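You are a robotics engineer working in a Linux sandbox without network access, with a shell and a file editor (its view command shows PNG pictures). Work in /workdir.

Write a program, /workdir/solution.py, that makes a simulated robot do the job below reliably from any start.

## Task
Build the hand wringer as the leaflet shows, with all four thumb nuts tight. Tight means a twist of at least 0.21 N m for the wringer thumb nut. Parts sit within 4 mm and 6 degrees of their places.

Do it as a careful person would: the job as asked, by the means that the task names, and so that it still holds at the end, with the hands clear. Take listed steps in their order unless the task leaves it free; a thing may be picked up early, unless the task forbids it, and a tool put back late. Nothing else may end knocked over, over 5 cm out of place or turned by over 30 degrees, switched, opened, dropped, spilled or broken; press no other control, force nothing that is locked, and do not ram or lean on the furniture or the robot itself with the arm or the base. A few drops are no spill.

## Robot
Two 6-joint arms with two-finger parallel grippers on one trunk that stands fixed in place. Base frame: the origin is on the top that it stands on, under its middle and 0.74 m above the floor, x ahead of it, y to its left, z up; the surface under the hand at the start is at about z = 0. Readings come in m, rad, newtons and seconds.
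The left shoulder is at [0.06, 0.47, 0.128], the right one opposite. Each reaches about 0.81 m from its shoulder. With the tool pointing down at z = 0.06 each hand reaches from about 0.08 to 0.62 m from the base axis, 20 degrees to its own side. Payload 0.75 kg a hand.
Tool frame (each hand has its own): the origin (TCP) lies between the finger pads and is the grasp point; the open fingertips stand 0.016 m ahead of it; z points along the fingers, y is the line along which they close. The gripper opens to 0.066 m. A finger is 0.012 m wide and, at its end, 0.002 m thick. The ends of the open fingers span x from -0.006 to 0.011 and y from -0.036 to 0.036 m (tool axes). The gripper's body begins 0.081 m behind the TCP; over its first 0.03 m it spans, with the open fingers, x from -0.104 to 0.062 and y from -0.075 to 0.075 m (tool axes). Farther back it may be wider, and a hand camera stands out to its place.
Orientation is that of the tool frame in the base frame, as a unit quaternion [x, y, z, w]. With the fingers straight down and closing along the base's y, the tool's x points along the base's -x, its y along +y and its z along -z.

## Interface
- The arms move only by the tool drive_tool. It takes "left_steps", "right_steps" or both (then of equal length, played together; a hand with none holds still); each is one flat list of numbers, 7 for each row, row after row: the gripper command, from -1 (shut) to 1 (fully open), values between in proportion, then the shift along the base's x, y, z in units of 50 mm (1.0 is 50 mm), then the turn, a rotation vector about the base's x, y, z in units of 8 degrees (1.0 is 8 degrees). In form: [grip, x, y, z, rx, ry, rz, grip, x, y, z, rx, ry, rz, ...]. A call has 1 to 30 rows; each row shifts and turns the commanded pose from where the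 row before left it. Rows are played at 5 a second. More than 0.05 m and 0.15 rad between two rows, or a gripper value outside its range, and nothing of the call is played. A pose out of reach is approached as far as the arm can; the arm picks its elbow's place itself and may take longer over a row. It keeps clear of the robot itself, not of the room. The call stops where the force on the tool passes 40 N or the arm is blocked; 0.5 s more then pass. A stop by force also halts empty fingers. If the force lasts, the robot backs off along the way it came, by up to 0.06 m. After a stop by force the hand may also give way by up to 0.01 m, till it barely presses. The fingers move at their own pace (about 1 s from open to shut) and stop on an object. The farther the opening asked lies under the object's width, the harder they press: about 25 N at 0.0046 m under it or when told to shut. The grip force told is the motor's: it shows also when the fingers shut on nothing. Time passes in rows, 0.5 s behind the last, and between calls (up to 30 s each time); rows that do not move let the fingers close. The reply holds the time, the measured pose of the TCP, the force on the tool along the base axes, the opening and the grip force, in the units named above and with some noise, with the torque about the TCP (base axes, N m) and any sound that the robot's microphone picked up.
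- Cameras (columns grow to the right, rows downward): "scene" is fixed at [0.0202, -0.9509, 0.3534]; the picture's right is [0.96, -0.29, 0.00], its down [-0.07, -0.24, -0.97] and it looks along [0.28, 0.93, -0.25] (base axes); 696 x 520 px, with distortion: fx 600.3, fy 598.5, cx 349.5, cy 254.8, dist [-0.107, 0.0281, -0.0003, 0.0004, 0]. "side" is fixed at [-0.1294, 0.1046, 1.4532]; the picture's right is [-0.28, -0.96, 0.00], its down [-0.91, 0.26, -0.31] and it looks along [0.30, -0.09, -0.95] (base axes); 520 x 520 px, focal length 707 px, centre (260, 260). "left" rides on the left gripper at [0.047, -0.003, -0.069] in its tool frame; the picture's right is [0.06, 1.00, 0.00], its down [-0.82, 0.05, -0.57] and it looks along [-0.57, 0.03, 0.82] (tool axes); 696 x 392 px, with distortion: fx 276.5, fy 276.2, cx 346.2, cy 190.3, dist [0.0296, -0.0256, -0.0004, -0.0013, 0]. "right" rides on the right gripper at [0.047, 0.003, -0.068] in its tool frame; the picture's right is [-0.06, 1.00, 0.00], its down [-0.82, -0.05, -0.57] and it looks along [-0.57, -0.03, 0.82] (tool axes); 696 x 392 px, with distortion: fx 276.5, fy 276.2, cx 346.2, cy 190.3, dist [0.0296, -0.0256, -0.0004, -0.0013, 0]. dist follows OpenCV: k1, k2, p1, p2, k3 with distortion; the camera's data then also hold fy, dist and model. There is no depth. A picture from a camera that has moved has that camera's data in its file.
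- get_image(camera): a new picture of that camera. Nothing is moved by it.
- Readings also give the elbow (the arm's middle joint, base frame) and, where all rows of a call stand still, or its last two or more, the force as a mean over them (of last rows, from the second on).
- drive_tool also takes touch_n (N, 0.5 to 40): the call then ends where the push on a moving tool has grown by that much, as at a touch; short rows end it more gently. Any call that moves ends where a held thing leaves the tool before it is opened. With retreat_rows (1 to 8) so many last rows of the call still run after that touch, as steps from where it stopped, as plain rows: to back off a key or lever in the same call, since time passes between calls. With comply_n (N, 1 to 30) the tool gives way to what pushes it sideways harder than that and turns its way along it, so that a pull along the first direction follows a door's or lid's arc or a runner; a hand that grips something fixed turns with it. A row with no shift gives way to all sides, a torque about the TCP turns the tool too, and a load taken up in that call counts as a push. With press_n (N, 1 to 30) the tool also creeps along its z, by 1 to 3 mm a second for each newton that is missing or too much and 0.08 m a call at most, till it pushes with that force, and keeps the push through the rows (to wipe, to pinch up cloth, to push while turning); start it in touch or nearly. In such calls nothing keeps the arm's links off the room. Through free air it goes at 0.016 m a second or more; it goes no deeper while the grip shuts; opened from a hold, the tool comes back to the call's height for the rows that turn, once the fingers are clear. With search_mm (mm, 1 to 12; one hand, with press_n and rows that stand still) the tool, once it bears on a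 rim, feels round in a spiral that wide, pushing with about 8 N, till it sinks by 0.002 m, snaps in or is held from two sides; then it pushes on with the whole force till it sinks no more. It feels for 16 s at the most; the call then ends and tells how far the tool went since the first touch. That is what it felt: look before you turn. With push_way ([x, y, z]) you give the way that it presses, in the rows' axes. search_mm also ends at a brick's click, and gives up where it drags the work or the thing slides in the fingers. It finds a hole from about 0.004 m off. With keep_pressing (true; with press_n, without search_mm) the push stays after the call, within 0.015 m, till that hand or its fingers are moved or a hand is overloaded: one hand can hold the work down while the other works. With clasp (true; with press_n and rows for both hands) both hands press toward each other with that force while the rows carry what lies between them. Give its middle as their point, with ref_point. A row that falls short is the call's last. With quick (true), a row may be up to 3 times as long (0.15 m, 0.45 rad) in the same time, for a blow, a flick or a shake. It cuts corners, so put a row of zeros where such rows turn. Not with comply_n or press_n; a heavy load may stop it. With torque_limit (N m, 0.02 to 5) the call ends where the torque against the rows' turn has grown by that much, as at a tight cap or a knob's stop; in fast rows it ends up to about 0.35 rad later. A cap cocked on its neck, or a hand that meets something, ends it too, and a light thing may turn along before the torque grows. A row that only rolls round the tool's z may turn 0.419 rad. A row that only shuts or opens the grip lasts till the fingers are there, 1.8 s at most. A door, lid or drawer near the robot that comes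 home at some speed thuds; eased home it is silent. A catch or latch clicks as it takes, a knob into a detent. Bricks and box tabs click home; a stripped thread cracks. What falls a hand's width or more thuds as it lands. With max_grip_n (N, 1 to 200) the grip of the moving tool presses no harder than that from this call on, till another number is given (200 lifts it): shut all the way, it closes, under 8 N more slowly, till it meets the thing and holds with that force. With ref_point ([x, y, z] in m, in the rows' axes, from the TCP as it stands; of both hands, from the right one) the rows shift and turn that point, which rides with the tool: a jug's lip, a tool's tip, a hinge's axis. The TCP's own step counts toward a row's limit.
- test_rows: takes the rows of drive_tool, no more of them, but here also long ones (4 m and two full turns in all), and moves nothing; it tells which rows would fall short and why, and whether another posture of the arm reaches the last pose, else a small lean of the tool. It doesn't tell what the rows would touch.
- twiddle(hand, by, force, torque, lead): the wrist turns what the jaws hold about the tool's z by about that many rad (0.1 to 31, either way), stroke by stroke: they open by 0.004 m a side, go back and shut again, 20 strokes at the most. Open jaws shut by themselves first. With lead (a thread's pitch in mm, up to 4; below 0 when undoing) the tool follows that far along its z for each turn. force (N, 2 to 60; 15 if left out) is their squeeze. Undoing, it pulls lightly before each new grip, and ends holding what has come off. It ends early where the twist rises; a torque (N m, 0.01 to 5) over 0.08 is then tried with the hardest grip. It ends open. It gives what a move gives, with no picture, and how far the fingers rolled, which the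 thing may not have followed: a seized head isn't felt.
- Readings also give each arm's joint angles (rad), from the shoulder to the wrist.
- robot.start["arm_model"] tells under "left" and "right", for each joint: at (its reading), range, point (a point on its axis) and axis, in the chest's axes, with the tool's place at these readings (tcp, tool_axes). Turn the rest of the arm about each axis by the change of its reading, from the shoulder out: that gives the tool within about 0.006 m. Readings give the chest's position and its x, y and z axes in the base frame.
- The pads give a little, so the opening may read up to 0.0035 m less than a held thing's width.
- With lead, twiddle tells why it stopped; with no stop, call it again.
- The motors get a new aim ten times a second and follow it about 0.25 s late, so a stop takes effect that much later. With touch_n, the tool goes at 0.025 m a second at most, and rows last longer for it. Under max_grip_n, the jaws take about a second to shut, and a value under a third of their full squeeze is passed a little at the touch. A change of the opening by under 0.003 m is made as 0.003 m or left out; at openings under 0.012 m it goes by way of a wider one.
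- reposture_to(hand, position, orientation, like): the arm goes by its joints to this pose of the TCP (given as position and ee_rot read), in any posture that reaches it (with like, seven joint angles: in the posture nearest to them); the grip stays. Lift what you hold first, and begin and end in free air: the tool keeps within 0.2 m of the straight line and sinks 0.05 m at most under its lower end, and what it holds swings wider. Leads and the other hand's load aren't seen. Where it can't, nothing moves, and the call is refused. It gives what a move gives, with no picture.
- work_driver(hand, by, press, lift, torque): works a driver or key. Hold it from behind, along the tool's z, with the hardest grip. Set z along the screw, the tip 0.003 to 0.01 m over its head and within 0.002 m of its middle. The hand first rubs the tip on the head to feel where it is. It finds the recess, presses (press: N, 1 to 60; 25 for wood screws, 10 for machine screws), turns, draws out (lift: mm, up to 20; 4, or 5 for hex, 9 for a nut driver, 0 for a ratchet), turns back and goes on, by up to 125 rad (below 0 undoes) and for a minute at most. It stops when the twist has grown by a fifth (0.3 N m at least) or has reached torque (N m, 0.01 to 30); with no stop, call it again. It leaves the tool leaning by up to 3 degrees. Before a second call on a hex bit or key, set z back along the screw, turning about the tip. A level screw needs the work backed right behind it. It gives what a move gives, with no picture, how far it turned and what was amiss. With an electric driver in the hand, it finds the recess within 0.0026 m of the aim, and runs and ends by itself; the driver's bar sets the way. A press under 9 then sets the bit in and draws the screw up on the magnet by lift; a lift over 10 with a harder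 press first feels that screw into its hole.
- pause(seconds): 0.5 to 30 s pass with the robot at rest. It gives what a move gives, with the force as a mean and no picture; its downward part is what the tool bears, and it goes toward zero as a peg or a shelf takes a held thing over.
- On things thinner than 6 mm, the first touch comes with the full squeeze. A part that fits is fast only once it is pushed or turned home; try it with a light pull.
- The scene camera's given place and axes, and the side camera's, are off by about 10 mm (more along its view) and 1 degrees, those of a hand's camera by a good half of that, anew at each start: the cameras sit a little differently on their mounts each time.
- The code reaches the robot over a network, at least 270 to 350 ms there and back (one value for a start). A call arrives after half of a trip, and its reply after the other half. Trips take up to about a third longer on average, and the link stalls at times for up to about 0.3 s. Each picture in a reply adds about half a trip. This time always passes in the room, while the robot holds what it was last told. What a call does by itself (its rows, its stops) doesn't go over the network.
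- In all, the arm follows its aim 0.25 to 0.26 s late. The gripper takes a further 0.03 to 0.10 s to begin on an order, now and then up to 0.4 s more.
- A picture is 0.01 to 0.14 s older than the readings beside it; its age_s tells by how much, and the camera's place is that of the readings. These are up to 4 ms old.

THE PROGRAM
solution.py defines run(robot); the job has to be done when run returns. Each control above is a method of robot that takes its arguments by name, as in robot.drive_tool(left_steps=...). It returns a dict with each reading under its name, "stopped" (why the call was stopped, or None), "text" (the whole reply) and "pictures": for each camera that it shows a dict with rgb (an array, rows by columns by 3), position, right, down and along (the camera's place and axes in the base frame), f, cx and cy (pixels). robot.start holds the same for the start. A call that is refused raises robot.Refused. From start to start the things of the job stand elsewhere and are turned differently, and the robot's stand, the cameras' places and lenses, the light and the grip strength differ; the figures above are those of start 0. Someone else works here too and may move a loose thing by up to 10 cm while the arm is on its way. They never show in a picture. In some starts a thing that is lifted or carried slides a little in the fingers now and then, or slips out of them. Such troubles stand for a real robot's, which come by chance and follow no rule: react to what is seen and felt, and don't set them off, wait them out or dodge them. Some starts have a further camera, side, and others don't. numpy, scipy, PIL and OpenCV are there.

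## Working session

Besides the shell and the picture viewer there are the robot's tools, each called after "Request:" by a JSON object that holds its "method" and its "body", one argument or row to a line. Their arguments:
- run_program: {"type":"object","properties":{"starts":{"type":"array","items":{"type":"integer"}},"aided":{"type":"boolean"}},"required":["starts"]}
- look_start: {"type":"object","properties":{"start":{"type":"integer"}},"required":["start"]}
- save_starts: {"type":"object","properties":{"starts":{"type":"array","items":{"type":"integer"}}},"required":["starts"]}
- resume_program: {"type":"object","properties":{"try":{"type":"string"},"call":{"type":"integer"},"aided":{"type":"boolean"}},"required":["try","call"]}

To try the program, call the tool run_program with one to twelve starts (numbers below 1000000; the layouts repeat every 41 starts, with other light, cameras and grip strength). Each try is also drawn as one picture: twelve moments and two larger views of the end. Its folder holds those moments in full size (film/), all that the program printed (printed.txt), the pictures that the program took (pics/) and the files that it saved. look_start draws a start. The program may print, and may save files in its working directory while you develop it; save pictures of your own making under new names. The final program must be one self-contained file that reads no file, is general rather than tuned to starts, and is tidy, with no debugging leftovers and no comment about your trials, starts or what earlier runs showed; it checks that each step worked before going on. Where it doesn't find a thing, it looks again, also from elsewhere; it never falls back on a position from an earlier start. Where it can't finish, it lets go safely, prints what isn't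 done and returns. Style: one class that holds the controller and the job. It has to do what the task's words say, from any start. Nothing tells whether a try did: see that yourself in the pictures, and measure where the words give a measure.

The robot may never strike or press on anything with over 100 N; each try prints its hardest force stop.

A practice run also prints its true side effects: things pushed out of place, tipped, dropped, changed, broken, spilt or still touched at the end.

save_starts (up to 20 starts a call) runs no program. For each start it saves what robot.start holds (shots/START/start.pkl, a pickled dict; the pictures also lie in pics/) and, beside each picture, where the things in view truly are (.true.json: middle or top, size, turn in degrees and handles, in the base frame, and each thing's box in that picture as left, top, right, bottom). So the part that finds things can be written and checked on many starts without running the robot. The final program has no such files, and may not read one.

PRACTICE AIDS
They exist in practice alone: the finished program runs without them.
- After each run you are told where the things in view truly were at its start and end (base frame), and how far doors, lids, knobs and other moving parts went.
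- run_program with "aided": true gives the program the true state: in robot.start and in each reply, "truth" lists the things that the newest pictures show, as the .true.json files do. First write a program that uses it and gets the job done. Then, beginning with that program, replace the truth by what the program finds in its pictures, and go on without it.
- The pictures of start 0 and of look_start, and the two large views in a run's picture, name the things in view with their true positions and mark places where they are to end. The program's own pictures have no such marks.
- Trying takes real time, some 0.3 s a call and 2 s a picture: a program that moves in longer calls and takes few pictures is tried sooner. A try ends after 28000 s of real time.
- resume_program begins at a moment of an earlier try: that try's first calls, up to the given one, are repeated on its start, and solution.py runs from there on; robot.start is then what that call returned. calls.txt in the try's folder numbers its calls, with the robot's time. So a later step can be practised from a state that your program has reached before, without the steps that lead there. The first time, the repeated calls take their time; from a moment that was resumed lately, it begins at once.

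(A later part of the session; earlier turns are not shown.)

```bash
cd /workdir && ls && wc -l src/*.py && cat solution.py && cat dev.py
```

```text
__pycache__
bench.pkl
bench.py
cache
crop.py
dev.py
ed.py
kin.py
lg.py
lx.py
mkbench.py
models.py
nutx.py
old
p1.py
pics
runs
sheet.py
shots
solution.py
src
src_015
st1.py
start0
t10.py
t11.py
t12.py
t13.py
t14.py
t20.py
t21.py
t22.py
t9.py
tile.py
tmp_a.py
tr.py
truth.py
u1.py
u2.py
u3.py
u4.py
u5.py
u6.py
u7.py
u8.py
u9.py
v
v1.py
v2.py
vis.py
   86 src/a_geom.py
  139 src/b_shape.py
  167 src/c_pic.py
   70 src/d_arm.py
   42 src/e_fingers.py
   61 src/f_calib.py
   62 src/g_search.py
  145 src/h_parts.py
  102 src/i_room.py
  189 src/j_plan.py
  205 src/k_find.py
  601 src/y_job.py
 1869 total
import sys; sys.path.insert(0,'/workdir')
from nutx import *
def run(robot):
    s=start_no(robot)
    X_={8:('tw',3),23:('own',3),49:('tw',2),64:('rigid',2)}
    w=NutX(robot) if s in X_ else Dev(robot); w.stop_at_nut=1; w.until=1300; log(os.getcwd(),s)
    try:
        w.calibrate_hands(); w.save('cal'); w.survey(LEAFLET_ORDER)
        if s in X_:
            w.mode=X_[s][0]
            NUT.grasps=[Record(**{**vars(g),'pose':shifted(g.pose,g.pose[:3,0]*3*MM)}) for g in grasps_about(Y,-Z,27.5,[(0,0,2)],(0,) if X_[s][1]==3 else NEAR_UPRIGHT,(3,))]
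            w.install(NUT,NUT.places[X_[s][1]])
        for kind in LEAFLET_ORDER[:-1]:
            if kind is DRIVE_ROLLER: w.clear_the_wheel()
            for place in kind.places: w.install(kind,place)
        w.install(NUT,NUT.places[3])
    except Exception: log(traceback.format_exc())
"""dev helpers used from a throw-away solution.py"""
import vis
from vis import *
import time,os,copy,traceback
NAME={k.name:k for k in LEAFLET_ORDER}; NAME['wringer yoke']=YOKE; NAME['wringer thumb nut']=NUT
def log(*a): print(*a,file=open('log.txt','a'))
def mm(v): return (np.asarray(v)*1e3).round(1)
def st6(a,b):
    e=step_between(a,b); return '%s %s'%(mm(e[:3]),np.degrees(e[3:]).round(1))
def loadall(f):
    f=open(f,'rb'); M=[]
    while True:
        try: M.append(pickle.load(f))
        except EOFError: return M
def mark(view,label,name,pose): pickle.dump((view.n,label,name,pose),open('fits.pkl','ab'))
_fh=vis.fit_held
def _fit_held(view,kind,tool,held,*a):
    f=_fh(view,kind,tool,held,*a); d=st6(held,aligned(kind,inverse(tool)@f.pose,held)) if gap_between(held,inverse(tool)@f.pose)[0]>5e-5 else 'same'
    log('  grip v%d%s %.2f share %.2f'%(view.n,view.arm.hand[0],f.support,f.share),d,tru(view,kind,f.pose))
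    mark(view,'held %.2f'%f.support,kind.name,view.pose0@inverse(view.pose)@f.pose); return f
def tru(view,kind,P):
    T=[t for t in view.truth or [] if NAME.get(t['name']) is kind]
    if not T: return ''
    c=carry(P,(kind.shape.low+kind.shape.high)/2); t=min(T,key=lambda t:np.linalg.norm(np.array(t['centre'])-c)); return 'T%s t%d'%(mm(np.array(t['centre'])-c),t['tilt'])
vis.fit_held=_fit_held
class Dev(Wringer):
    n=0; calls=0; mats=None
    def read(self,reply):
        self.last=reply; return super().read(reply) if 'left_position' in reply else reply
    def follow(self,arm,path,trust=.5,**o):
        un=arm.is_unsure
        super().follow(arm,path,trust,**o)
        e=step_between(linkage(arm,path[-1]).tool,arm.read)
        log('     %s t=%.0f #%d n%d err'%(arm.hand[0],self.last['t'],self.calls,len(path)),mm(e[:3]),mm(arm.joints-path[-1]),np.array(self.last[arm.hand+'_force']),'w%.1f'%(arm.width*1e3),'U'*un)
    def drive(self,arm,rows,**o):
        r=super().drive(arm,rows,**o); self.calls+=1
        if r['t']>self.until: raise RuntimeError('time up')
        t=r['text']; extra=[l for l in t.split('\n') if l.strip() and not l.startswith(('t:','left_','right_','chest','stopped'))]
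        if r['stopped'] or extra: log('  !! #%d'%self.calls,r['stopped'],extra)
        return r
    def set_opening(self,arm,opening,**o):
        super().set_opening(arm,opening,**o); log('     %s open %.1f -> w%.1f f%.1f'%(arm.hand[0],opening*1e3,arm.width*1e3,self.last[arm.hand+'_finger_force']))
    def snap(self,arm):
        r=self.robot.get_image(camera=arm.hand); self.truth=r.get('truth'); pic=r['pictures'][arm.hand]
        view=make_view(pic); view.arm,view.joints=arm,joints_for(arm,view.pose@inverse(arm.stated))[0]; view.width=arm.width
        self.n+=1; self.calls+=1; view.n=self.n; log('     view',self.n,'crept',mm(true_tool(arm,view.joints)[:3,3]-self.tool(arm)[:3,3])); arm.joints=view.joints; self.located(view); self.view=view; view.pose0=view.pose; view.truth=self.truth
        pic=dict(pic); pic['rgb']=cv2.imencode('.jpg',pic['rgb'],[1,97,cv2.IMWRITE_JPEG_SAMPLING_FACTOR,cv2.IMWRITE_JPEG_SAMPLING_FACTOR_444])[1]
        pickle.dump(dict(pic=pic,hand=arm.hand,joints=view.joints,width=arm.width,pose=view.pose,tool=true_tool(arm,view.joints),truth=self.truth,station=self.station,mat=arm.mat,n=self.n,
              parts=[(p.kind.name,p.pose,p.is_fitted) for p in self.parts],held=arm.held and (arm.held.part.kind.name,arm.held.pose)),open('view%03d.pkl'%self.n,'wb'))
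        return view
    def examine(self,view,part,reach):
        b=part.pose; ok=super().examine(view,part,reach)
        if reach or not ok or gap_between(b,part.pose)[0]>.004:
            f=rated(view,part.kind,fit_pose(view,part.shape,part.pose,firmness(.01,.01),covers_of(view,self.things(part),part.pose,radius_of(part.shape)),2))
            log('  examine v%d'%view.n,part.kind.name,ok,'%.2f'%f.rating,st6(b,part.pose)); mark(view,'exam %.2f %s'%(f.rating,ok),part.kind.name,part.pose)
        return ok
    def confirm(self,view,part):
        b=part.pose; ok=super().confirm(view,part)
        f=fit_pose(view,part.shape,part.pose,firmness(.01,.01),covers_of(view,self.things(part),part.pose,radius_of(part.shape)),2)
        log('  confirm v%d'%view.n,part.kind.name,ok,'%.2f'%f.support,st6(b,part.pose)); mark(view,'conf %.2f %s'%(f.support,ok),part.kind.name,part.pose); return ok
    def collect(self,views,kind):
        n=len(self.parts); super().collect(views,kind)
        for p in self.parts[n:]: log(' found',p.kind.name,mm(p.pose[:3,3]),'up',p.pose[2,:3].round(2))
    def choose(self,parts,goals):
        t=time.process_time(); p=super().choose(parts,goals)
        if p.cost<np.inf: T=p.part.pose@p.grasp; log(' plan',p.part.kind.name,p.arm.hand,'cost %.2f'%p.cost,mm(p.part.pose[:3,3]),'up',p.part.pose[2,:3].round(2),'lean %.0f'%angle_between(T[:3,2],-Z),'w%.0f'%(p.width*1e3),'cpu %.1f'%(time.process_time()-t))
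        return p
    def is_in_place(self,arm,part):
        ok=super().is_in_place(arm,part); v=self.view
        f=fit_pose(v,part.shape,part.pose,firmness((2,2,1.5),1),[Record(shape=STATION,pose=self.base)]+[e for e in self.fitted() if e is not part],5)
        log('  inplace v%d'%v.n,ok,'%.2f share %.2f'%(f.support,f.share),st6(part.pose,f.pose),tru(v,part.kind,part.pose)); mark(v,'inplace %.2f'%f.support,part.kind.name,v.pose0@inverse(v.pose)@f.pose)
        if not ok: log('NOTE notinplace')
        return ok
    def move_aside(self,part): log('NOTE aside',part.kind.name.split()[0]); super().move_aside(part)
    def take_aim(self,arm,hover):
        s=super().take_aim(arm,hover); T=self.tool_for(arm,hover)
        log('  aim v%d'%self.n,st6(hover,s@inverse(self.base)@hover),'lean %.0f'%angle_between(T[:3,2],-Z),'off',mm(self.tool(arm)[:3,3]-T[:3,3])); mark(self.view,'aim','station',s); return s
    def entry(self,f,arm,target,h,*a):
        log('  entry',st6(shifted(target,h*Z),self.tool(arm)@arm.held.pose))
        ok=f(arm,target,*a); log('  lowered',ok,st6(target,self.tool(arm)@arm.held.pose)); return ok
    def slip_on(self,arm,target,height): return self.entry(super().slip_on,arm,target,height,height)
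    def tip_in(self,arm,target,reach): return self.entry(super().tip_in,arm,target,arm.held.part.kind.way_in[-1][2],reach)
    def feel_about(self,arm,pose):
        b=st6(pose,self.tool(arm)@arm.held.pose); super().feel_about(arm,pose); log('  FEEL',b,'->',st6(pose,self.tool(arm)@arm.held.pose))
    def put_down(self,arm,target,way):
        log('  relay to',mm(target[:3,3]),'up',target[2,:3].round(2),'lean %.0f'%angle_between(self.tool_for(arm,target)[:3,2],-Z)); super().put_down(arm,target,way)
    setbacks=0; limit=4; until=9999
    def note(self,e):
        log(' SETBACK',e); self.setbacks+=1
        if self.setbacks>=self.limit: raise RuntimeError('too many setbacks')
    def save(self,tag):
        d=dict(calls=self.calls,n=self.n,station=self.station,base=self.base,last_seen=self.last_seen,
               parts=[{**vars(p),'kind':p.kind.name,'shape':None} for p in self.parts],
               arms=[{**vars(a),'held':a.held and ([p is a.held.part for p in self.parts].index(True),a.held.pose,a.held.taken_at)} for a in self.arms])
        pickle.dump(d,open('state_%s.pkl'%tag,'wb')); log('STATE',tag,'call',self.calls,'t %.0f'%self.last.get('t',0),'cpu %.0f'%time.process_time())
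    def install(self,kind,place):
        self.save('%s%d'%(kind.name.split()[0],sum(p.kind is kind and p.is_fitted for p in self.parts))); self.setbacks=0; super().install(kind,place)
def load_state(f,robot=None):
    d=pickle.load(open(f,'rb')); w=Dev.__new__(Dev); w.robot=robot; w.station=d['station']; w.base=d.get('base',w.station); w.last_seen=d['last_seen']; w.n=d['n']; w.calls=d['calls']; w.sightings=[]; w.last={}
    w.parts=[Record(**{**p,'kind':NAME[p['kind']],'shape':NAME[p['kind']].shape}) for p in d['parts']]
    w.arms=[Record(**a) for a in d['arms']]
    for a in w.arms:
        if a.held: p=w.parts[a.held[0]]; a.held=Record(part=p,shape=p.shape,pose=a.held[1],taken_at=a.held[2])
    return w
def loadview(f):
    d=pickle.load(open(f,'rb'))
    if d['pic']['rgb'].ndim<3: d['pic']['rgb']=cv2.imdecode(d['pic']['rgb'],1)
    v=make_view(d['pic']); v.pose=d['pose']; mask_fingers(v,d['tool'],d['width']); v.__dict__.update({k:d[k] for k in d if k not in('pic',)}); v.file=f
    v.arm=Record(hand=v.hand,mat=d.get('mat')); return v
def world_at(run,n,state=None):
    """a Dev as it stood at view n"""
    run=run if 'start' in run else run.replace('_','_start')
    v=loadview(f'/workdir/runs/{run}/view{n:03d}.pkl'); w=load_state(f'/workdir/runs/{run}/state_cal.pkl')
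    w.parts=[Record(kind=NAME[k],shape=NAME[k].shape,pose=P,is_fitted=f) for k,P,f in v.parts]
    A=w.arms[v.hand=='right']; A.joints=v.joints; A.width=v.width; v.arm=A; w.located(v)
    if v.held:
        k=NAME[v.held[0]]; p=min(w.loose(k),key=lambda p:np.linalg.norm(p.pose[:3,3]-v.tool[:3,3])); A.held=Record(part=p,shape=p.shape,pose=v.held[1])
    return w,A,v
def start_no(robot):
    """layout, and whether it is the very start that was saved"""
    import glob
    def key(s): return np.array(sorted(tuple(t['centre']) for t in s['truth'] if 'roller' in t['name'] or 'yoke' in t['name']))
    for d in glob.glob('/workdir/shots/*/start.pkl'):
        s=pickle.load(open(d,'rb'))
        if np.allclose(s['pictures']['scene']['position'],robot.start['pictures']['scene']['position'],atol=1e-5): return int(d.split('/')[-2])
    return -1
```

```bash
cd /workdir && sed -n 1,420p src/y_job.py
```

```text
# ---------------------------------------------------------------- the job

FRICTION = np.array([5, 2, 7, 2.3, 2, 4.5]) * 1e-3
LOAD_FRICTION = np.array([0, 1.7, 0, 0, 0, 0]) * 1e-3
SAG = np.array([0, 3, 3, 12, 12, 0]) * 1e-3
FREE_PACE, CARRY_PACE, NEAR_PACE, TOUCH_PACE = 36 * MM, 24 * MM, 10 * MM, 3 * MM
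SURVEY_SPOTS = [(-0.14, 0.29), (0.02, 0.29), (-0.2, 0.08), (-0.14, 0.42), (-0.24, -0.08), (-0.1, -0.12), (0.03, -0.25), (-0.11, -0.28),
                (-0.25, -0.25), (-0.2, -0.42), (-0.06, -0.45), (0.07, -0.42)]
SEARCH_ORDER = (DRIVE_ROLLER, PRESSURE_ROLLER, YOKE, PAN, BUFFER, NUT, SHORT_BLOCK, TALL_BLOCK)
RELAY_COST, LEAST_SUPPORT = 2.5, 0.25
SNUG_TORQUE, TIGHT_TORQUE = 0.12, 0.3


class Replay:
    def __init__(self, source):
        self.source, self.seen = source, []

    def __iter__(self):
        yield from list(self.seen)
        for each in self.source:
            self.seen.append(each)
            yield each


class Setback(Exception):
    """A step did not work out and has to be done again."""


class Stopped(Setback):
    """A move ended before its goal."""


class Wringer:
    def __init__(self, robot):
        self.robot = robot
        self.arms = [make_arm(robot.start, hand) for hand in ('left', 'right')]
        self.station, self.base, self.parts, self.last_seen = None, None, [], {}
        self.read(robot.start)
        for arm in self.arms:
            arm.window = make_view(robot.start['pictures'][arm.hand])
            arm.stated = inverse(arm.read) @ arm.window.pose
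            self.set_mount(arm, arm.stated)
            arm.errors, arm.drag, arm.held, arm.opening = np.zeros(18), np.zeros(6), None, FULL_OPENING
            arm.mat = np.array([0.1, 0.2, 5.0])
            arm.command, arm.is_unsure = self.command_for(arm, arm.joints), True
            arm.home = joints_for(arm, frame((0.26, 0.43 * arm.side, 0.3), np.diag([-1.0, 1, -1])))[0]

    # ------------------------------------------------------------ driving the arms

    def read(self, reply):
        for arm in self.arms:
            arm.read = frame(reply[arm.hand + '_position'], Rotation.from_quat(reply[arm.hand + '_ee_rot']).as_matrix())
            arm.joints, arm.width = joints_for(arm, arm.read)[0], reply[arm.hand + '_width']
            arm.twist = arm.read[:3, 2] @ reply[arm.hand + '_torque']
        return reply

    @staticmethod
    def command_for(arm, joints):
        """The pose to command so that the soft joints come to rest at these angles, given the way they last moved."""
        torques = gravity_torques(arm, joints, arm.held.part.kind.mass if arm.held else 0)
        return linkage(arm, joints + arm.drag * (FRICTION + LOAD_FRICTION * abs(torques)) - SAG * torques).tool

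    def drive(self, arm, rows, **options):
        grip = 2 * min(arm.opening / FULL_OPENING, 1) - 1
        steps = [float(value) for row in rows for value in (grip, *row[:3] / 0.05, *np.degrees(row[3:]) / 8)]
        return self.read(self.robot.drive_tool(**{arm.hand + '_steps': steps}, **options))

    def follow(self, arm, path, trust=0.5, **options):
        """Drives along joint angles, a row each. What is then missing corrects the belief about the command by trust."""
        rows, aims, before = [], [], arm.joints
        for joints in path:
            arm.drag, before = np.clip(arm.drag + (joints - before) / 0.002, -1, 1), joints
            aim = self.command_for(arm, joints)
            step = step_between(arm.command, aim)
            count = int(max(np.linalg.norm(step[:3]) / 0.048, np.linalg.norm(step[3:]) / 0.148)) + 1
            rows += [step / count] * count
            aims += [nudged(arm.command, step * (k + 1) / count) for k in range(count)]
            arm.command = aim
        rows, aims = rows + [np.zeros(6)], aims + [arm.command]
        for first in range(0, len(rows), 30):
            stop = self.drive(arm, rows[first:first + 30], **options)['stopped']
            if not stop and gap_between(arm.read, aims[first:first + 30][-1])[0] > 0.045:
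                stop = 'it fell short of its way'
            if stop:
                arm.command, arm.is_unsure = self.command_for(arm, arm.joints), True
                raise Stopped(f'the {arm.hand} arm was stopped: {stop}')
        if trust:
            missing = step_between(arm.command, self.command_for(arm, arm.joints))
            arm.command, arm.is_unsure = nudged(arm.command, missing * (1 if arm.is_unsure else trust)), False

    def tool(self, arm):
        return true_tool(arm, arm.joints)

    def glide(self, arm, poses, pace=NEAR_PACE, trust=0.5, **options):
        """Moves the tool along straight lines through one or more poses."""
        corners = [self.tool(arm), *np.reshape(poses, (-1, 4, 4))]
        path, spare = readings_for(arm, np.concatenate([line_between(a, b, pace) for a, b in zip(corners, corners[1:])]))
        if spare.min() < -0.15 or abs(np.diff(np.r_[[arm.joints], path], axis=0)).max() > 0.8:
            raise Setback(f'a straight way is out of the {arm.hand} arm\'s reach')
        self.follow(arm, path, trust, **options)

    def settle(self, arm, pose, run_up, tolerance=0.5 * MM):
        """Brings the tool exactly to a pose: by the same short run of all joints, till friction is allowed for."""
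        target = readings_for(arm, pose)[0]
        run = target - readings_for(arm, shifted(pose, run_up))[0]
        start = target - np.where(run < 0, -1, 1) * np.maximum(abs(run), 0.007)
        for _ in range(4):
            self.follow(arm, [*joint_line(arm, arm.joints, start, NEAR_PACE), start,
                              *joint_line(arm, start, target, 5 * MM)], trust=0.9)
            missing = step_between(self.tool(arm), pose)
            if np.linalg.norm(missing[:2]) < tolerance and np.linalg.norm(missing[2:] * (1, 0.2, 0.2, 0.2)) < 2 * MM:
                break

    def things(self, *left_out):
        """All that is known to stand on the table."""
        things = [Record(shape=ROBOT_FEET, pose=frame())]
        if self.station is None:
            return things + [Record(shape=UNSEEN_CLUTTER, pose=frame())]
        things += [Record(shape=STATION, pose=self.base), Record(shape=FIXTURES, pose=self.station),
                   Record(shape=LEAFLET, pose=self.station @ LEAFLET_POSE)]
        left_out += tuple(arm.held.part for arm in self.arms if arm.held)
        return things + [each for each in self.parts if all(each is not other for other in left_out)]

    def room(self, *extra):
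        """What the hands have to keep clear of."""
        return make_room([*self.things(), Record(shape=WALLS, pose=frame()), *extra],
                         frame() if self.station is None else self.station)

    def other(self, arm):
        return self.arms[arm is self.arms[0]]

    def travel(self, arm, goals):
        """Moves through free air to the first of some sets of joint angles that there is a way to."""
        room = self.room(*arm_bodies(self.other(arm), self.other(arm).joints))
        for margin, goal in product((AMPLE, 6 * MM), goals):
            route = find_route(room, arm, hand_bodies(max(arm.width, arm.opening), arm.held), arm.joints, goal, margin)
            if route is not None:
                path = [arm.joints] + [joints for start, end in zip([arm.joints] + route, route)
                                       for joints in joint_line(arm, start, end, CARRY_PACE if arm.held else FREE_PACE)]
                easing = [path[-1] + share * (path[-2:][0] - path[-1]) for share in (0.45, 0.15, 0)]
                return self.follow(arm, path[1:-1] + easing)
        raise Setback(f'there is no free way for the {arm.hand} arm')

    def travel_to(self, arm, pose):
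        self.travel(arm, [readings_for(arm, pose)[0]])

    def make_way_for(self, arm):
        other = self.other(arm)
        if abs(other.joints - other.home)[:3].max() > 0.1:
            self.travel(other, [other.home])

    def set_opening(self, arm, opening, **options):
        arm.opening = opening
        self.drive(arm, [np.zeros(6)] * 2, **options)

    # ------------------------------------------------------------ looking

    def snap(self, arm):
        view = make_view(self.robot.get_image(camera=arm.hand)['pictures'][arm.hand])
        view.arm, view.joints = arm, joints_for(arm, view.pose @ inverse(arm.stated))[0]
        view.width, arm.joints = arm.width, view.joints
        return self.located(view)

    @staticmethod
    def located(view):
        """The view, with its camera where the arm's calibration puts it and without the fingers."""
        tool = true_tool(view.arm, view.joints)
        view.pose = tool @ camera_mount(view.arm, view.arm.errors)
        mask_fingers(view, tool, view.width)
        return view

    @staticmethod
    def set_mount(arm, mount):
        """Notes where the camera sits on the tool, and with that its window between the open fingers."""
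        arm.mount = arm.window.pose = mount
        mask_fingers(arm.window, frame(), FULL_OPENING)

    def look_at(self, arm, points, distance, direction=-Z):
        room, bodies = self.room(), hand_bodies(FULL_OPENING)
        self.travel(arm, islice((joints for joints in viewpoints(arm, points, distance, np.array(direction, float))
                                 if clearance(room, bodies, true_tool(arm, joints)) >= AMPLE), 3))
        if arm.opening < FULL_OPENING:
            self.set_opening(arm, FULL_OPENING)
        return self.snap(arm)

    def find_station(self):
        arm = self.arms[1]
        self.make_way_for(arm)
        for x, y in product((0.4, 0.28), (0, -0.15, 0.15)):
            view = self.look_at(arm, patch_around((x, y, 0.05), 0.12), 0.36, (0, 0.5, -1))
            pose, score = search_station(view, frame((x, y, MAT_TOP)), 0.2)
            if score > 0.6:
                return pose
        raise Setback('the base of the wringer is nowhere to be seen')

    def calibrate_hands(self):
        """Finds the station, and from it how the hands and their cameras truly lie."""
        station, views = self.find_station(), []
        for arm in self.arms[::-1]:
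            self.make_way_for(arm)
            own = [self.look_at(arm, carry(station, STATION.corners), distance, (ahead, -across * arm.side, -1))
                   for distance, ahead, across in ((0.28, 0, 0.4), (0.28, 0.7, 0.2), (0.42, 0.7, 1.1), (0.4, -0.1, 1.3),
                                                   (0.26, 0, 0.9))]
            self.set_mount(arm, find_camera_mount(own, arm.stated, FULL_OPENING))
            views += own
        fits = [fit_station(view, search_station(self.located(view), station, 0.04)[0]) for view in views]
        for _ in range(3):
            best = {arm.hand: max(fit.support for view, fit in zip(views, fits) if view.arm is arm) for arm in self.arms}
            sightings = [make_sighting(view.arm, view, fit) for view, fit in zip(views, fits)
                         if fit.support > 0.85 * best[view.arm.hand]]
            station = calibrate(self.arms, sightings, station)
            fits = [fit_station(self.located(view), station) for view in views]
        self.station = self.base = station
        for arm in self.arms:
            arm.mat = mat_tints([view for view in views if view.arm is arm], station)
        self.last_seen = {kind.name: carry(station, kind.usual) for kind in LEAFLET_ORDER if kind.usual}

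    # ------------------------------------------------------------ keeping track of the loose parts

    def loose(self, kind):
        return [part for part in self.parts if part.kind is kind and not part.is_fitted]

    def fitted(self):
        return [part for part in self.parts if part.is_fitted]

    def missing(self, kind):
        return len(kind.places) - sum(part.kind is kind for part in self.parts)

    def forget(self, part):
        self.parts = [each for each in self.parts if each is not part]
        self.last_seen[part.kind.name] = grounded(self.station, part.shape, part.pose)[:3, 3]

    def examine(self, view, part, reach):
        """Finds a loose part again within reach of where it was; forgets it if it is not there."""
        things = self.things(part)
        covers = covers_of(view, things, part.pose, radius_of(part.shape))
        fit = fit_lying(view, part.kind, self.station, part.pose, covers, 8)
        if reach or fit.rating < SURE:
            rival = search_part(view, part.kind, self.station, part.pose[:3, 3], reach or 0.01, things)
            is_other = any(overlap(part.shape, rival.pose, each.pose) for each in self.loose(part.kind) if each is not part)
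            fit = rival if rival.rating > fit.rating + 0.04 and not is_other else fit
        if fit.rating < DOUBTFUL - 0.05:
            self.forget(part)
            return False
        part.pose = aligned(part.kind, fit.pose, part.pose)
        return True

    def confirm(self, view, part):
        """Whether a view that shows only some of a large part bears out its pose."""
        covers = covers_of(view, self.things(part), part.pose, radius_of(part.shape))
        fit = fit_pose(view, part.shape, part.pose, firmness(1.5, 0.5), covers, 8)
        return fit.support > LEAST_SUPPORT + 0.08 and gap_between(fit.pose, part.pose)[0] < 4 * MM

    def check_parts(self, view, besides=None):
        """Brings up to date those loose parts that a view shows well."""
        for part in self.parts:
            distance = np.linalg.norm(part.pose[:3, 3] - view.pose[:3, 3])
            if not part.is_fitted and part is not besides and distance < 0.3:
                covers = covers_of(view, self.things(part), part.pose, radius_of(part.shape))
                if visible_edges(view, part.shape, part.pose, covers).share > 0.9:
                    self.examine(view, part, 0)

    def survey(self, kinds):
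        """Looks over the table, first where parts were last seen, till all parts of these kinds are known."""
        views = []
        for offset in ((0, 0), (-0.06, 0.07), (0.05, -0.06), (-0.06, -0.07)):
            spots = list(carry(self.station, [(x + offset[0], y + offset[1], 0.01) for x, y in SURVEY_SPOTS]))
            while spots:
                wanted = [kind for kind in SEARCH_ORDER if self.missing(kind) and any(kind is each for each in kinds)]
                if not wanted:
                    return
                near = self.last_seen.get(wanted[0].name, spots[0])
                spots.sort(key=lambda spot: np.linalg.norm(spot - near) + 0.3 * (spot[1] * near[1] < 0))
                batch, spots = spots[:4], spots[4:]
                for spot in sorted(batch, key=lambda spot: -spot[1]):
                    arm = self.arms[int(spot[1] < self.station[1, 3])]
                    self.make_way_for(arm)
                    views = views[-7:] + [self.look_at(arm, patch_around(spot, 0.1), 0.29)]
                    if any(offset):
                        self.check_parts(views[-1])
                for kind in SEARCH_ORDER:
                    self.collect(views[-6:], kind)

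    def collect(self, views, kind):
        """Adds the missing parts of a kind that the views show; a doubtful one gets a close look first."""
        if self.missing(kind):
            for fit in hunt(views, kind, self.station, self.things(), self.missing(kind), self.last_seen.get(kind.name)):
                part = Record(kind=kind, shape=kind.shape, pose=fit.pose, is_fitted=False)
                self.parts.append(part)
                if fit.rating < SURE:
                    self.examine(self.look_closely(part), part, 0.015)

    def look_closely(self, part, arm=None):
        arm = arm or self.arms[int(part.pose[1, 3] < self.station[1, 3])]
        self.make_way_for(arm)
        return self.look_at(arm, carry(part.pose, part.shape.corners), 0.13 + radius_of(part.shape), (0.3, -0.2 * arm.side, -1))

    # ------------------------------------------------------------ moving the parts

    def goals_for(self, kind, place):
        """The part's place, then poses on the mat that lead to it in one and in two more moves."""
        room = self.room()
        goal = make_goal(self.base @ place @ kind.symmetries, kind.way_in @ self.base[:3, :3].T, lean=50, is_final=True)
        for _ in range(4):
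            if len(goal.poses):
                yield goal
                goal = relay_goal(self.arms, room, kind, self.station, goal)

    def choose(self, parts, goals):
        """The best way to bring one of some parts to the nearest goal that any of them can get to."""
        room, best = self.room(), Record(cost=np.inf)
        for moves, goal in enumerate(goals):
            for part, arm in product(parts, self.arms):
                plan = plan_transfer(arm, room, part, goal)
                plan.cost += RELAY_COST * moves
                best = min(best, plan, key=lambda each: each.cost)
            if best.cost < RELAY_COST * (moves + 2):
                break
        return best

    def pick(self, plan):
        arm, part, kind = plan.arm, plan.part, plan.part.kind
        self.make_way_for(arm)
        before = part.pose
        if kind.is_large and not self.examine(self.look_closely(part, arm), part, 0.02):
            raise Setback(f'the {kind.name} is no longer where it was')
        arm.opening = min(plan.width + 2 * PICK_GAP, FULL_OPENING)
        self.travel_to(arm, backed_off(part.pose @ plan.grasp, PICK_BACK))
        view = self.snap(arm)
        if not (self.confirm(view, part) if kind.is_large else self.examine(view, part, 0.02)):
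            raise Setback(f'the {kind.name} is no longer where it was')
        self.check_parts(view, part)
        tool, (shift, turned) = part.pose @ plan.grasp, gap_between(before, part.pose)
        if shift > 12 * MM or turned > 15 or crowding(self.room(), tool, arm.opening, [], PICK_BACK / 2) == np.inf:
            raise Setback(f'the {kind.name} lies otherwise than it seemed')
        self.settle(arm, backed_off(tool, 12 * MM), -14 * MM * tool[:3, 2], 1 * MM)
        self.glide(arm, tool, 4 * MM, trust=0)
        self.grip(arm, part, inverse(plan.grasp), plan.width)
        self.glide(arm, shifted(self.tool(arm), LIFT * Z))
        self.check_grip(arm)

    def grip(self, arm, part, meant, width):
        """Shuts the fingers on a part. They centre it and square it up; otherwise it stays as it lay."""
        self.set_opening(arm, 0, max_grip_n=part.kind.squeeze)
        lying = step_between(meant, inverse(self.tool(arm)) @ part.pose)
        arm.held = Record(part=part, shape=part.shape, pose=nudged(meant, lying * (1, 0, 1, 0, 1, 0)), taken_at=self.tool(arm))
        if not -5 * MM < arm.width - width < 3 * MM:
            raise Setback(f'the fingers did not close on the {part.kind.name} as they should')

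    def check_grip(self, arm):
        """Measures how the part sits in the fingers; gives the view."""
        held, kind, view = arm.held, arm.held.part.kind, self.snap(arm)
        fit = fit_held(view, kind, self.tool(arm), held.pose, [Record(shape=STATION, pose=self.base)])
        if fit.support < LEAST_SUPPORT or arm.width < 1 * MM:
            raise Setback(f'the {kind.name} is not in the fingers as it should be')
        held.pose = aligned(kind, inverse(self.tool(arm)) @ fit.pose, held.pose)
        return view

    def deliver(self, arm, goals):
        """Brings the held part to the nearest goal that its grip allows; tells whether that was its place."""
        room, grasp = self.room(), Record(pose=inverse(arm.held.pose), width=arm.width + 2 * MM)
        best = (np.inf, None, None)
        for moves, goal in enumerate(goals):
            cost, index = make_approach(arm, room, goal, [grasp]).best_with(0)
            best = min(best, (cost + RELAY_COST * moves, goal, goal.poses[index]), key=lambda each: each[0])
            if best[0] < RELAY_COST * (moves + 2):
                break
        cost, goal, target = best
        if cost == np.inf:
            raise Setback(f'the {arm.held.part.kind.name} cannot be put anywhere with this grip')
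        if goal.is_final:
            self.seat(arm, target, goal.way)
        else:
            self.put_down(arm, target, goal.way)
        return goal.is_final

    def tool_for(self, arm, pose):
        return pose @ inverse(arm.held.pose)

    def let_go(self, arm, way=()):
        """Opens the fingers a little and draws the hand back, or out along a way; the part is noted where it was let go."""
        part, tool = arm.held.part, self.tool(arm)
        part.pose = tool @ arm.held.pose
        self.set_opening(arm, min(arm.width + 2 * PLACE_GAP + 2 * MM, FULL_OPENING), max_grip_n=200)
        arm.held = None
        self.glide(arm, [shifted(tool, offset) for offset in way[::-1]] or backed_off(tool, PLACE_BACK), 8 * MM)
        return part

    def put_down(self, arm, target, way):
        self.travel_to(arm, self.tool_for(arm, shifted(target, way[0])))
        self.check_grip(arm)
        self.settle(arm, self.tool_for(arm, shifted(target, 7 * MM * Z)), 14 * MM * Z, 2 * MM)
        self.bring(arm, shifted(target, -1 * MM * Z), TOUCH_PACE, trust=0)
        self.leave(arm)

    def leave(self, arm):
        """Lets go of a loose part and looks how it lies; it is forgotten if it is not there."""
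        part = self.let_go(arm)
        part.pose = grounded(self.station, part.shape, part.pose)
        self.examine(self.look_closely(part, arm) if part.kind.is_large else self.snap(arm), part, 0.015)

    def base_in(self, view, *covers):
        """The pose of the wringer's base as a view has it, which allows for what is left of that hand's errors."""
        return fit_pose(view, STATION, self.base, firmness(2, 0.25), self.fitted() + list(covers), 5).pose

    def take_aim(self, arm, hover):
        """Holds the part near a pose, where the camera sees past it; the base's pose as it is seen from there."""
        tool, room, bodies = self.tool_for(arm, hover), self.room(), hand_bodies(arm.width, arm.held)
        poses = [pose for pose in sighting_poses(arm, tool, self.base, self.fitted(), hover[:3, 3] - 0.02 * Z)
                 if readings_for(arm, pose)[1] > 0 and clearance(room, bodies, pose) > 8 * MM]
        self.travel(arm, [readings_for(arm, pose)[0] for pose in poses[:3] + [tool]])
        view = self.check_grip(arm)
        return self.base_in(view, *placed_on(self.tool(arm), [arm.held]))

    def bring(self, arm, poses, pace=NEAR_PACE, trust=0.5):
        self.glide(arm, self.tool_for(arm, poses), pace, trust)

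    def line_up(self, arm, place, way):
        """Brings the held part just over its place; gives that place as this hand finds it."""
        target = self.take_aim(arm, shifted(place, way[0])) @ inverse(self.base) @ place
```

```bash
cd /workdir && sed -n 420,620p src/y_job.py
```

```text
        target = self.take_aim(arm, shifted(place, way[0])) @ inverse(self.base) @ place
        if readings_for(arm, self.tool_for(arm, shifted(target, np.r_[way, [0 * Z]])))[1].min() < -0.08:
            raise Setback(f'the {arm.held.part.kind.name} has shifted too far in the fingers')
        self.travel_to(arm, self.tool_for(arm, shifted(target, way[0])))
        if arm.held.part.kind.ledge:
            self.bring(arm, shifted(target, way))
        self.settle(arm, self.tool_for(arm, shifted(target, way[-1])), 12 * MM * Z)
        return target

    def seat(self, arm, place, way):
        """Lowers the held part into its place, and starts afresh where it catches or does not sit right."""
        held, part = arm.held, arm.held.part
        for reach in (3.5 * MM, 5 * MM, 6 * MM):
            target = self.line_up(arm, place, way)
            try:
                is_down = self.tip_in(arm, target, reach) if part.kind.ledge else self.slip_on(arm, target, way[-1][2])
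            except Setback as setback:
                self.note(setback)
                is_down = False
            if is_down:
                tool = self.tool(arm)
                self.let_go(arm, way)
                part.pose, part.is_fitted = place, True
                if self.is_in_place(arm, part):
                    return
                part.is_fitted = False
                self.travel_to(arm, shifted(tool, way[0]))
                self.glide(arm, shifted(tool, np.r_[way, [0 * Z]]), 5 * MM, trust=0)
                self.set_opening(arm, 0, max_grip_n=part.kind.squeeze)
                arm.held = held
            self.bring(arm, shifted(target, way[::-1]), 7 * MM)
        raise Setback(f'the {part.kind.name} does not go into its place')

    def is_in_place(self, arm, part):
        """Looks whether a part that has been let go sits where it belongs."""
        view = self.look_closely(part, arm) if part.kind.is_large else self.snap(arm)
        view.pose = self.base @ inverse(self.base_in(view)) @ view.pose
        covers = [Record(shape=STATION, pose=self.base)] + [each for each in self.fitted() if each is not part]
        fit = fit_pose(view, part.shape, part.pose, firmness((2, 2, 1.5), 1), covers, 5)
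        return fit.share < 0.15 or fit.support > LEAST_SUPPORT + 0.1 and gap_between(fit.pose, part.pose)[0] < 3.8 * MM

    def heights(self, arm, pose):
        """How far the corners of the held part lie above where a pose would have them."""
        held, now = arm.held, self.tool(arm) @ arm.held.pose
        return (carry(now, held.shape.corners) - carry(aligned(held.part.kind, pose, now), held.shape.corners))[:, 2]

    def feel_about(self, arm, pose):
        """Rubs the held part round in a small spiral, so that its bores find the rods."""
        angles = np.arange(1, 25) * np.pi / 4
        spiral = np.c_[np.cos(angles), np.sin(angles), 0 * angles] * np.linspace(1, 3.5, 24)[:, None] * MM
        self.follow(arm, readings_for(arm, shifted(self.tool_for(arm, pose), np.r_[spiral, [0 * Z]]))[0], trust=0)

    def tip_in(self, arm, target, reach):
        """Gets a part between the pedestals: one end first, which is slid home against its side, then the other."""
        def ways(side):
            steps = [(1, 7, 3), (1, 0, 3), (-1, -0.5, 3), (-0.85, -5, 0), (0, -7, 0)]
            return self.tool_for(arm, np.array([nudged(target, np.r_[0, side * y * reach, ledge + z * MM, np.radians(side * slant), 0, 0])
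                                                for y, z, slant in steps]))

        room, bodies, ledge = self.room(), hand_bodies(arm.width), arm.held.part.kind.ledge
        self.glide(arm, max(ways(1), ways(-1), key=lambda tools: min(clearance(room, bodies, each) for each in tools)), 2 * MM, trust=0)
        for level in np.linspace(ledge - 7 * MM, -1.5 * MM, int(ledge / 0.03) + 2)[1:]:
            self.bring(arm, shifted(target, level * Z), 5 * MM, trust=0)
            self.check_grip(arm)
            if self.heights(arm, shifted(target, max(level, 0) * Z)).max() > 5.5 * MM + ledge / 12:
                return False
        return True

    def slip_on(self, arm, target, height):
        """Lowers the held part over the rods; tells whether they have entered its bores."""
        entered = shifted(target, (height - 13 * MM) * Z)
        self.bring(arm, entered, TOUCH_PACE, trust=0)
        if self.heights(arm, entered).mean() > 3 * MM:
            self.feel_about(arm, entered)
        self.check_grip(arm)
        if self.heights(arm, entered).max() > 5.5 * MM:
            return False
        for level in np.linspace(height - 13 * MM, -1.5 * MM, int(height / 0.025) + 2)[1:]:
            stage = shifted(target, level * Z)
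            self.bring(arm, stage, 5 * MM, trust=0)
            if self.heights(arm, stage).mean() > 4.5 * MM:
                self.feel_about(arm, stage)
            if self.heights(arm, stage).mean() > 9 * MM:
                return False
        return True

    def transfer(self, parts, goals):
        """Moves one of some parts toward a goal; tells whether it is then in its place."""
        plan = self.choose(parts, goals)
        if plan.cost == np.inf:
            raise Setback(f'no hand can get at a {parts[0].kind.name}')
        self.pick(plan)
        return self.deliver(plan.arm, goals)

    def move_aside(self, part):
        self.transfer([part], Replay(islice(self.goals_for(part.kind, part.kind.places[-1]), 1, None)))

    def clear_the_wheel(self):
        """Moves away those parts that no hand could get at once the drive roller's wheel hangs over them."""
        wheel = Record(shape=DRIVE_ROLLER.shape, pose=self.base @ DRIVE_ROLLER.places[0])
        for _ in range(6):
            self.attempt(self.survey, LEAFLET_ORDER)
            room = self.room(wheel)
            shut_in = [part for part in self.parts if not part.is_fitted and gap_between(part.pose, shifted(wheel.pose, -0.13 * Y))[0] < 0.13
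                       and min(picking_cost(arm, room, part) for arm in self.arms) > 1.8]
            if not shut_in:
                return
            self.attempt(self.move_aside, shut_in[0])

    def install(self, kind, place):
        """Gets a part of this kind into a place, by way of the mat where one move will not do."""
        def step():
            self.survey([kind])
            if not self.loose(kind):
                raise Setback(f'there is no {kind.name} to be seen')
            return self.transfer(self.loose(kind), Replay(self.goals_for(kind, place)))

        if not any(self.attempt(step) for _ in range(12)):
            raise Setback(f'the {kind.name} could not be fitted')

    def attempt(self, action, *arguments):
        """Does something; after a setback the hands are freed and it gives None."""
        try:
            self.recover()
            return action(*arguments)
        except Setback as setback:
            self.note(setback)

    def note(self, setback):
        print(setback)

    def recover(self):
        """Frees the hands after a setback: what one still holds is put back, and what it has lost is looked for afresh."""
        for arm in self.arms:
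            if arm.held:
                self.set_opening(arm, 0)
                if arm.width < 1 * MM:
                    self.forget(self.let_go(arm))
                    continue
                pose = shifted(arm.held.taken_at, 2 * MM * Z)
                if gap_between(self.tool(arm), pose)[0] > LIFT:
                    self.travel_to(arm, shifted(pose, LIFT * Z))
                self.glide(arm, pose, 5 * MM, trust=0)
                self.leave(arm)

    # ------------------------------------------------------------ the thumb nuts

    def wind(self, arm, stroke, squeeze, torque, pace=1):
        """Turns a nut through one stroke and opens the fingers again; tells whether the twist has risen by a torque."""
        self.set_opening(arm, 0, max_grip_n=squeeze)
        if not 24 * MM < arm.width < 30 * MM:
            raise Setback('the fingers did not close on the thumb nut as they should')
        try:
            path = np.concatenate([np.linspace(a, b, pace + 1)[1:] for a, b in zip(stroke, stroke[1:])])
            self.follow(arm, path, trust=0, torque_limit=torque)
            has_risen = False
        except Stopped:
            has_risen = True
        self.set_opening(arm, NUT_OPENING)
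        self.follow(arm, stroke[np.linalg.norm(stroke - arm.joints, axis=1).argmin()::-1])
        return has_risen

    def reach_for(self, nut):
        """Brings open fingers round a nut; gives the arm and the joint angles of its stroke."""
        arm = self.arms[int(nut.pose[1, 3] < self.base[1, 3])]
        tight = shifted(frame(nut.pose[:3, 3] * (1, 1, 0)), (self.base[2, 3] + NUT_TIGHT * MM) * Z)
        tools = turning_strokes(arm, make_room(self.things(nut), self.station), tight)
        self.make_way_for(arm)
        arm.opening = NUT_OPENING
        self.travel_to(arm, shifted(tools[len(tools) // 2], 40 * MM * Z))
        tools = self.base_in(self.snap(arm)) @ inverse(self.base) @ tools
        self.follow(arm, readings_for(arm, shifted(tools[len(tools) // 2::-1], 32 * MM * Z))[0])
        self.settle(arm, shifted(tools[0], 18 * MM * Z), 12 * MM * Z, 1 * MM)
        self.glide(arm, tools[0], 4 * MM, trust=0)
        return arm, readings_for(arm, tools)[0]

    def tighten(self, nut):
        arm, stroke = self.reach_for(nut)
        for _ in range(int(60 / (STROKE_STEP * (len(stroke) - 1)))):
            if self.wind(arm, stroke, 12, SNUG_TORQUE):
                break
        self.glide(arm, shifted(self.tool(arm), LIFT * Z))
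```

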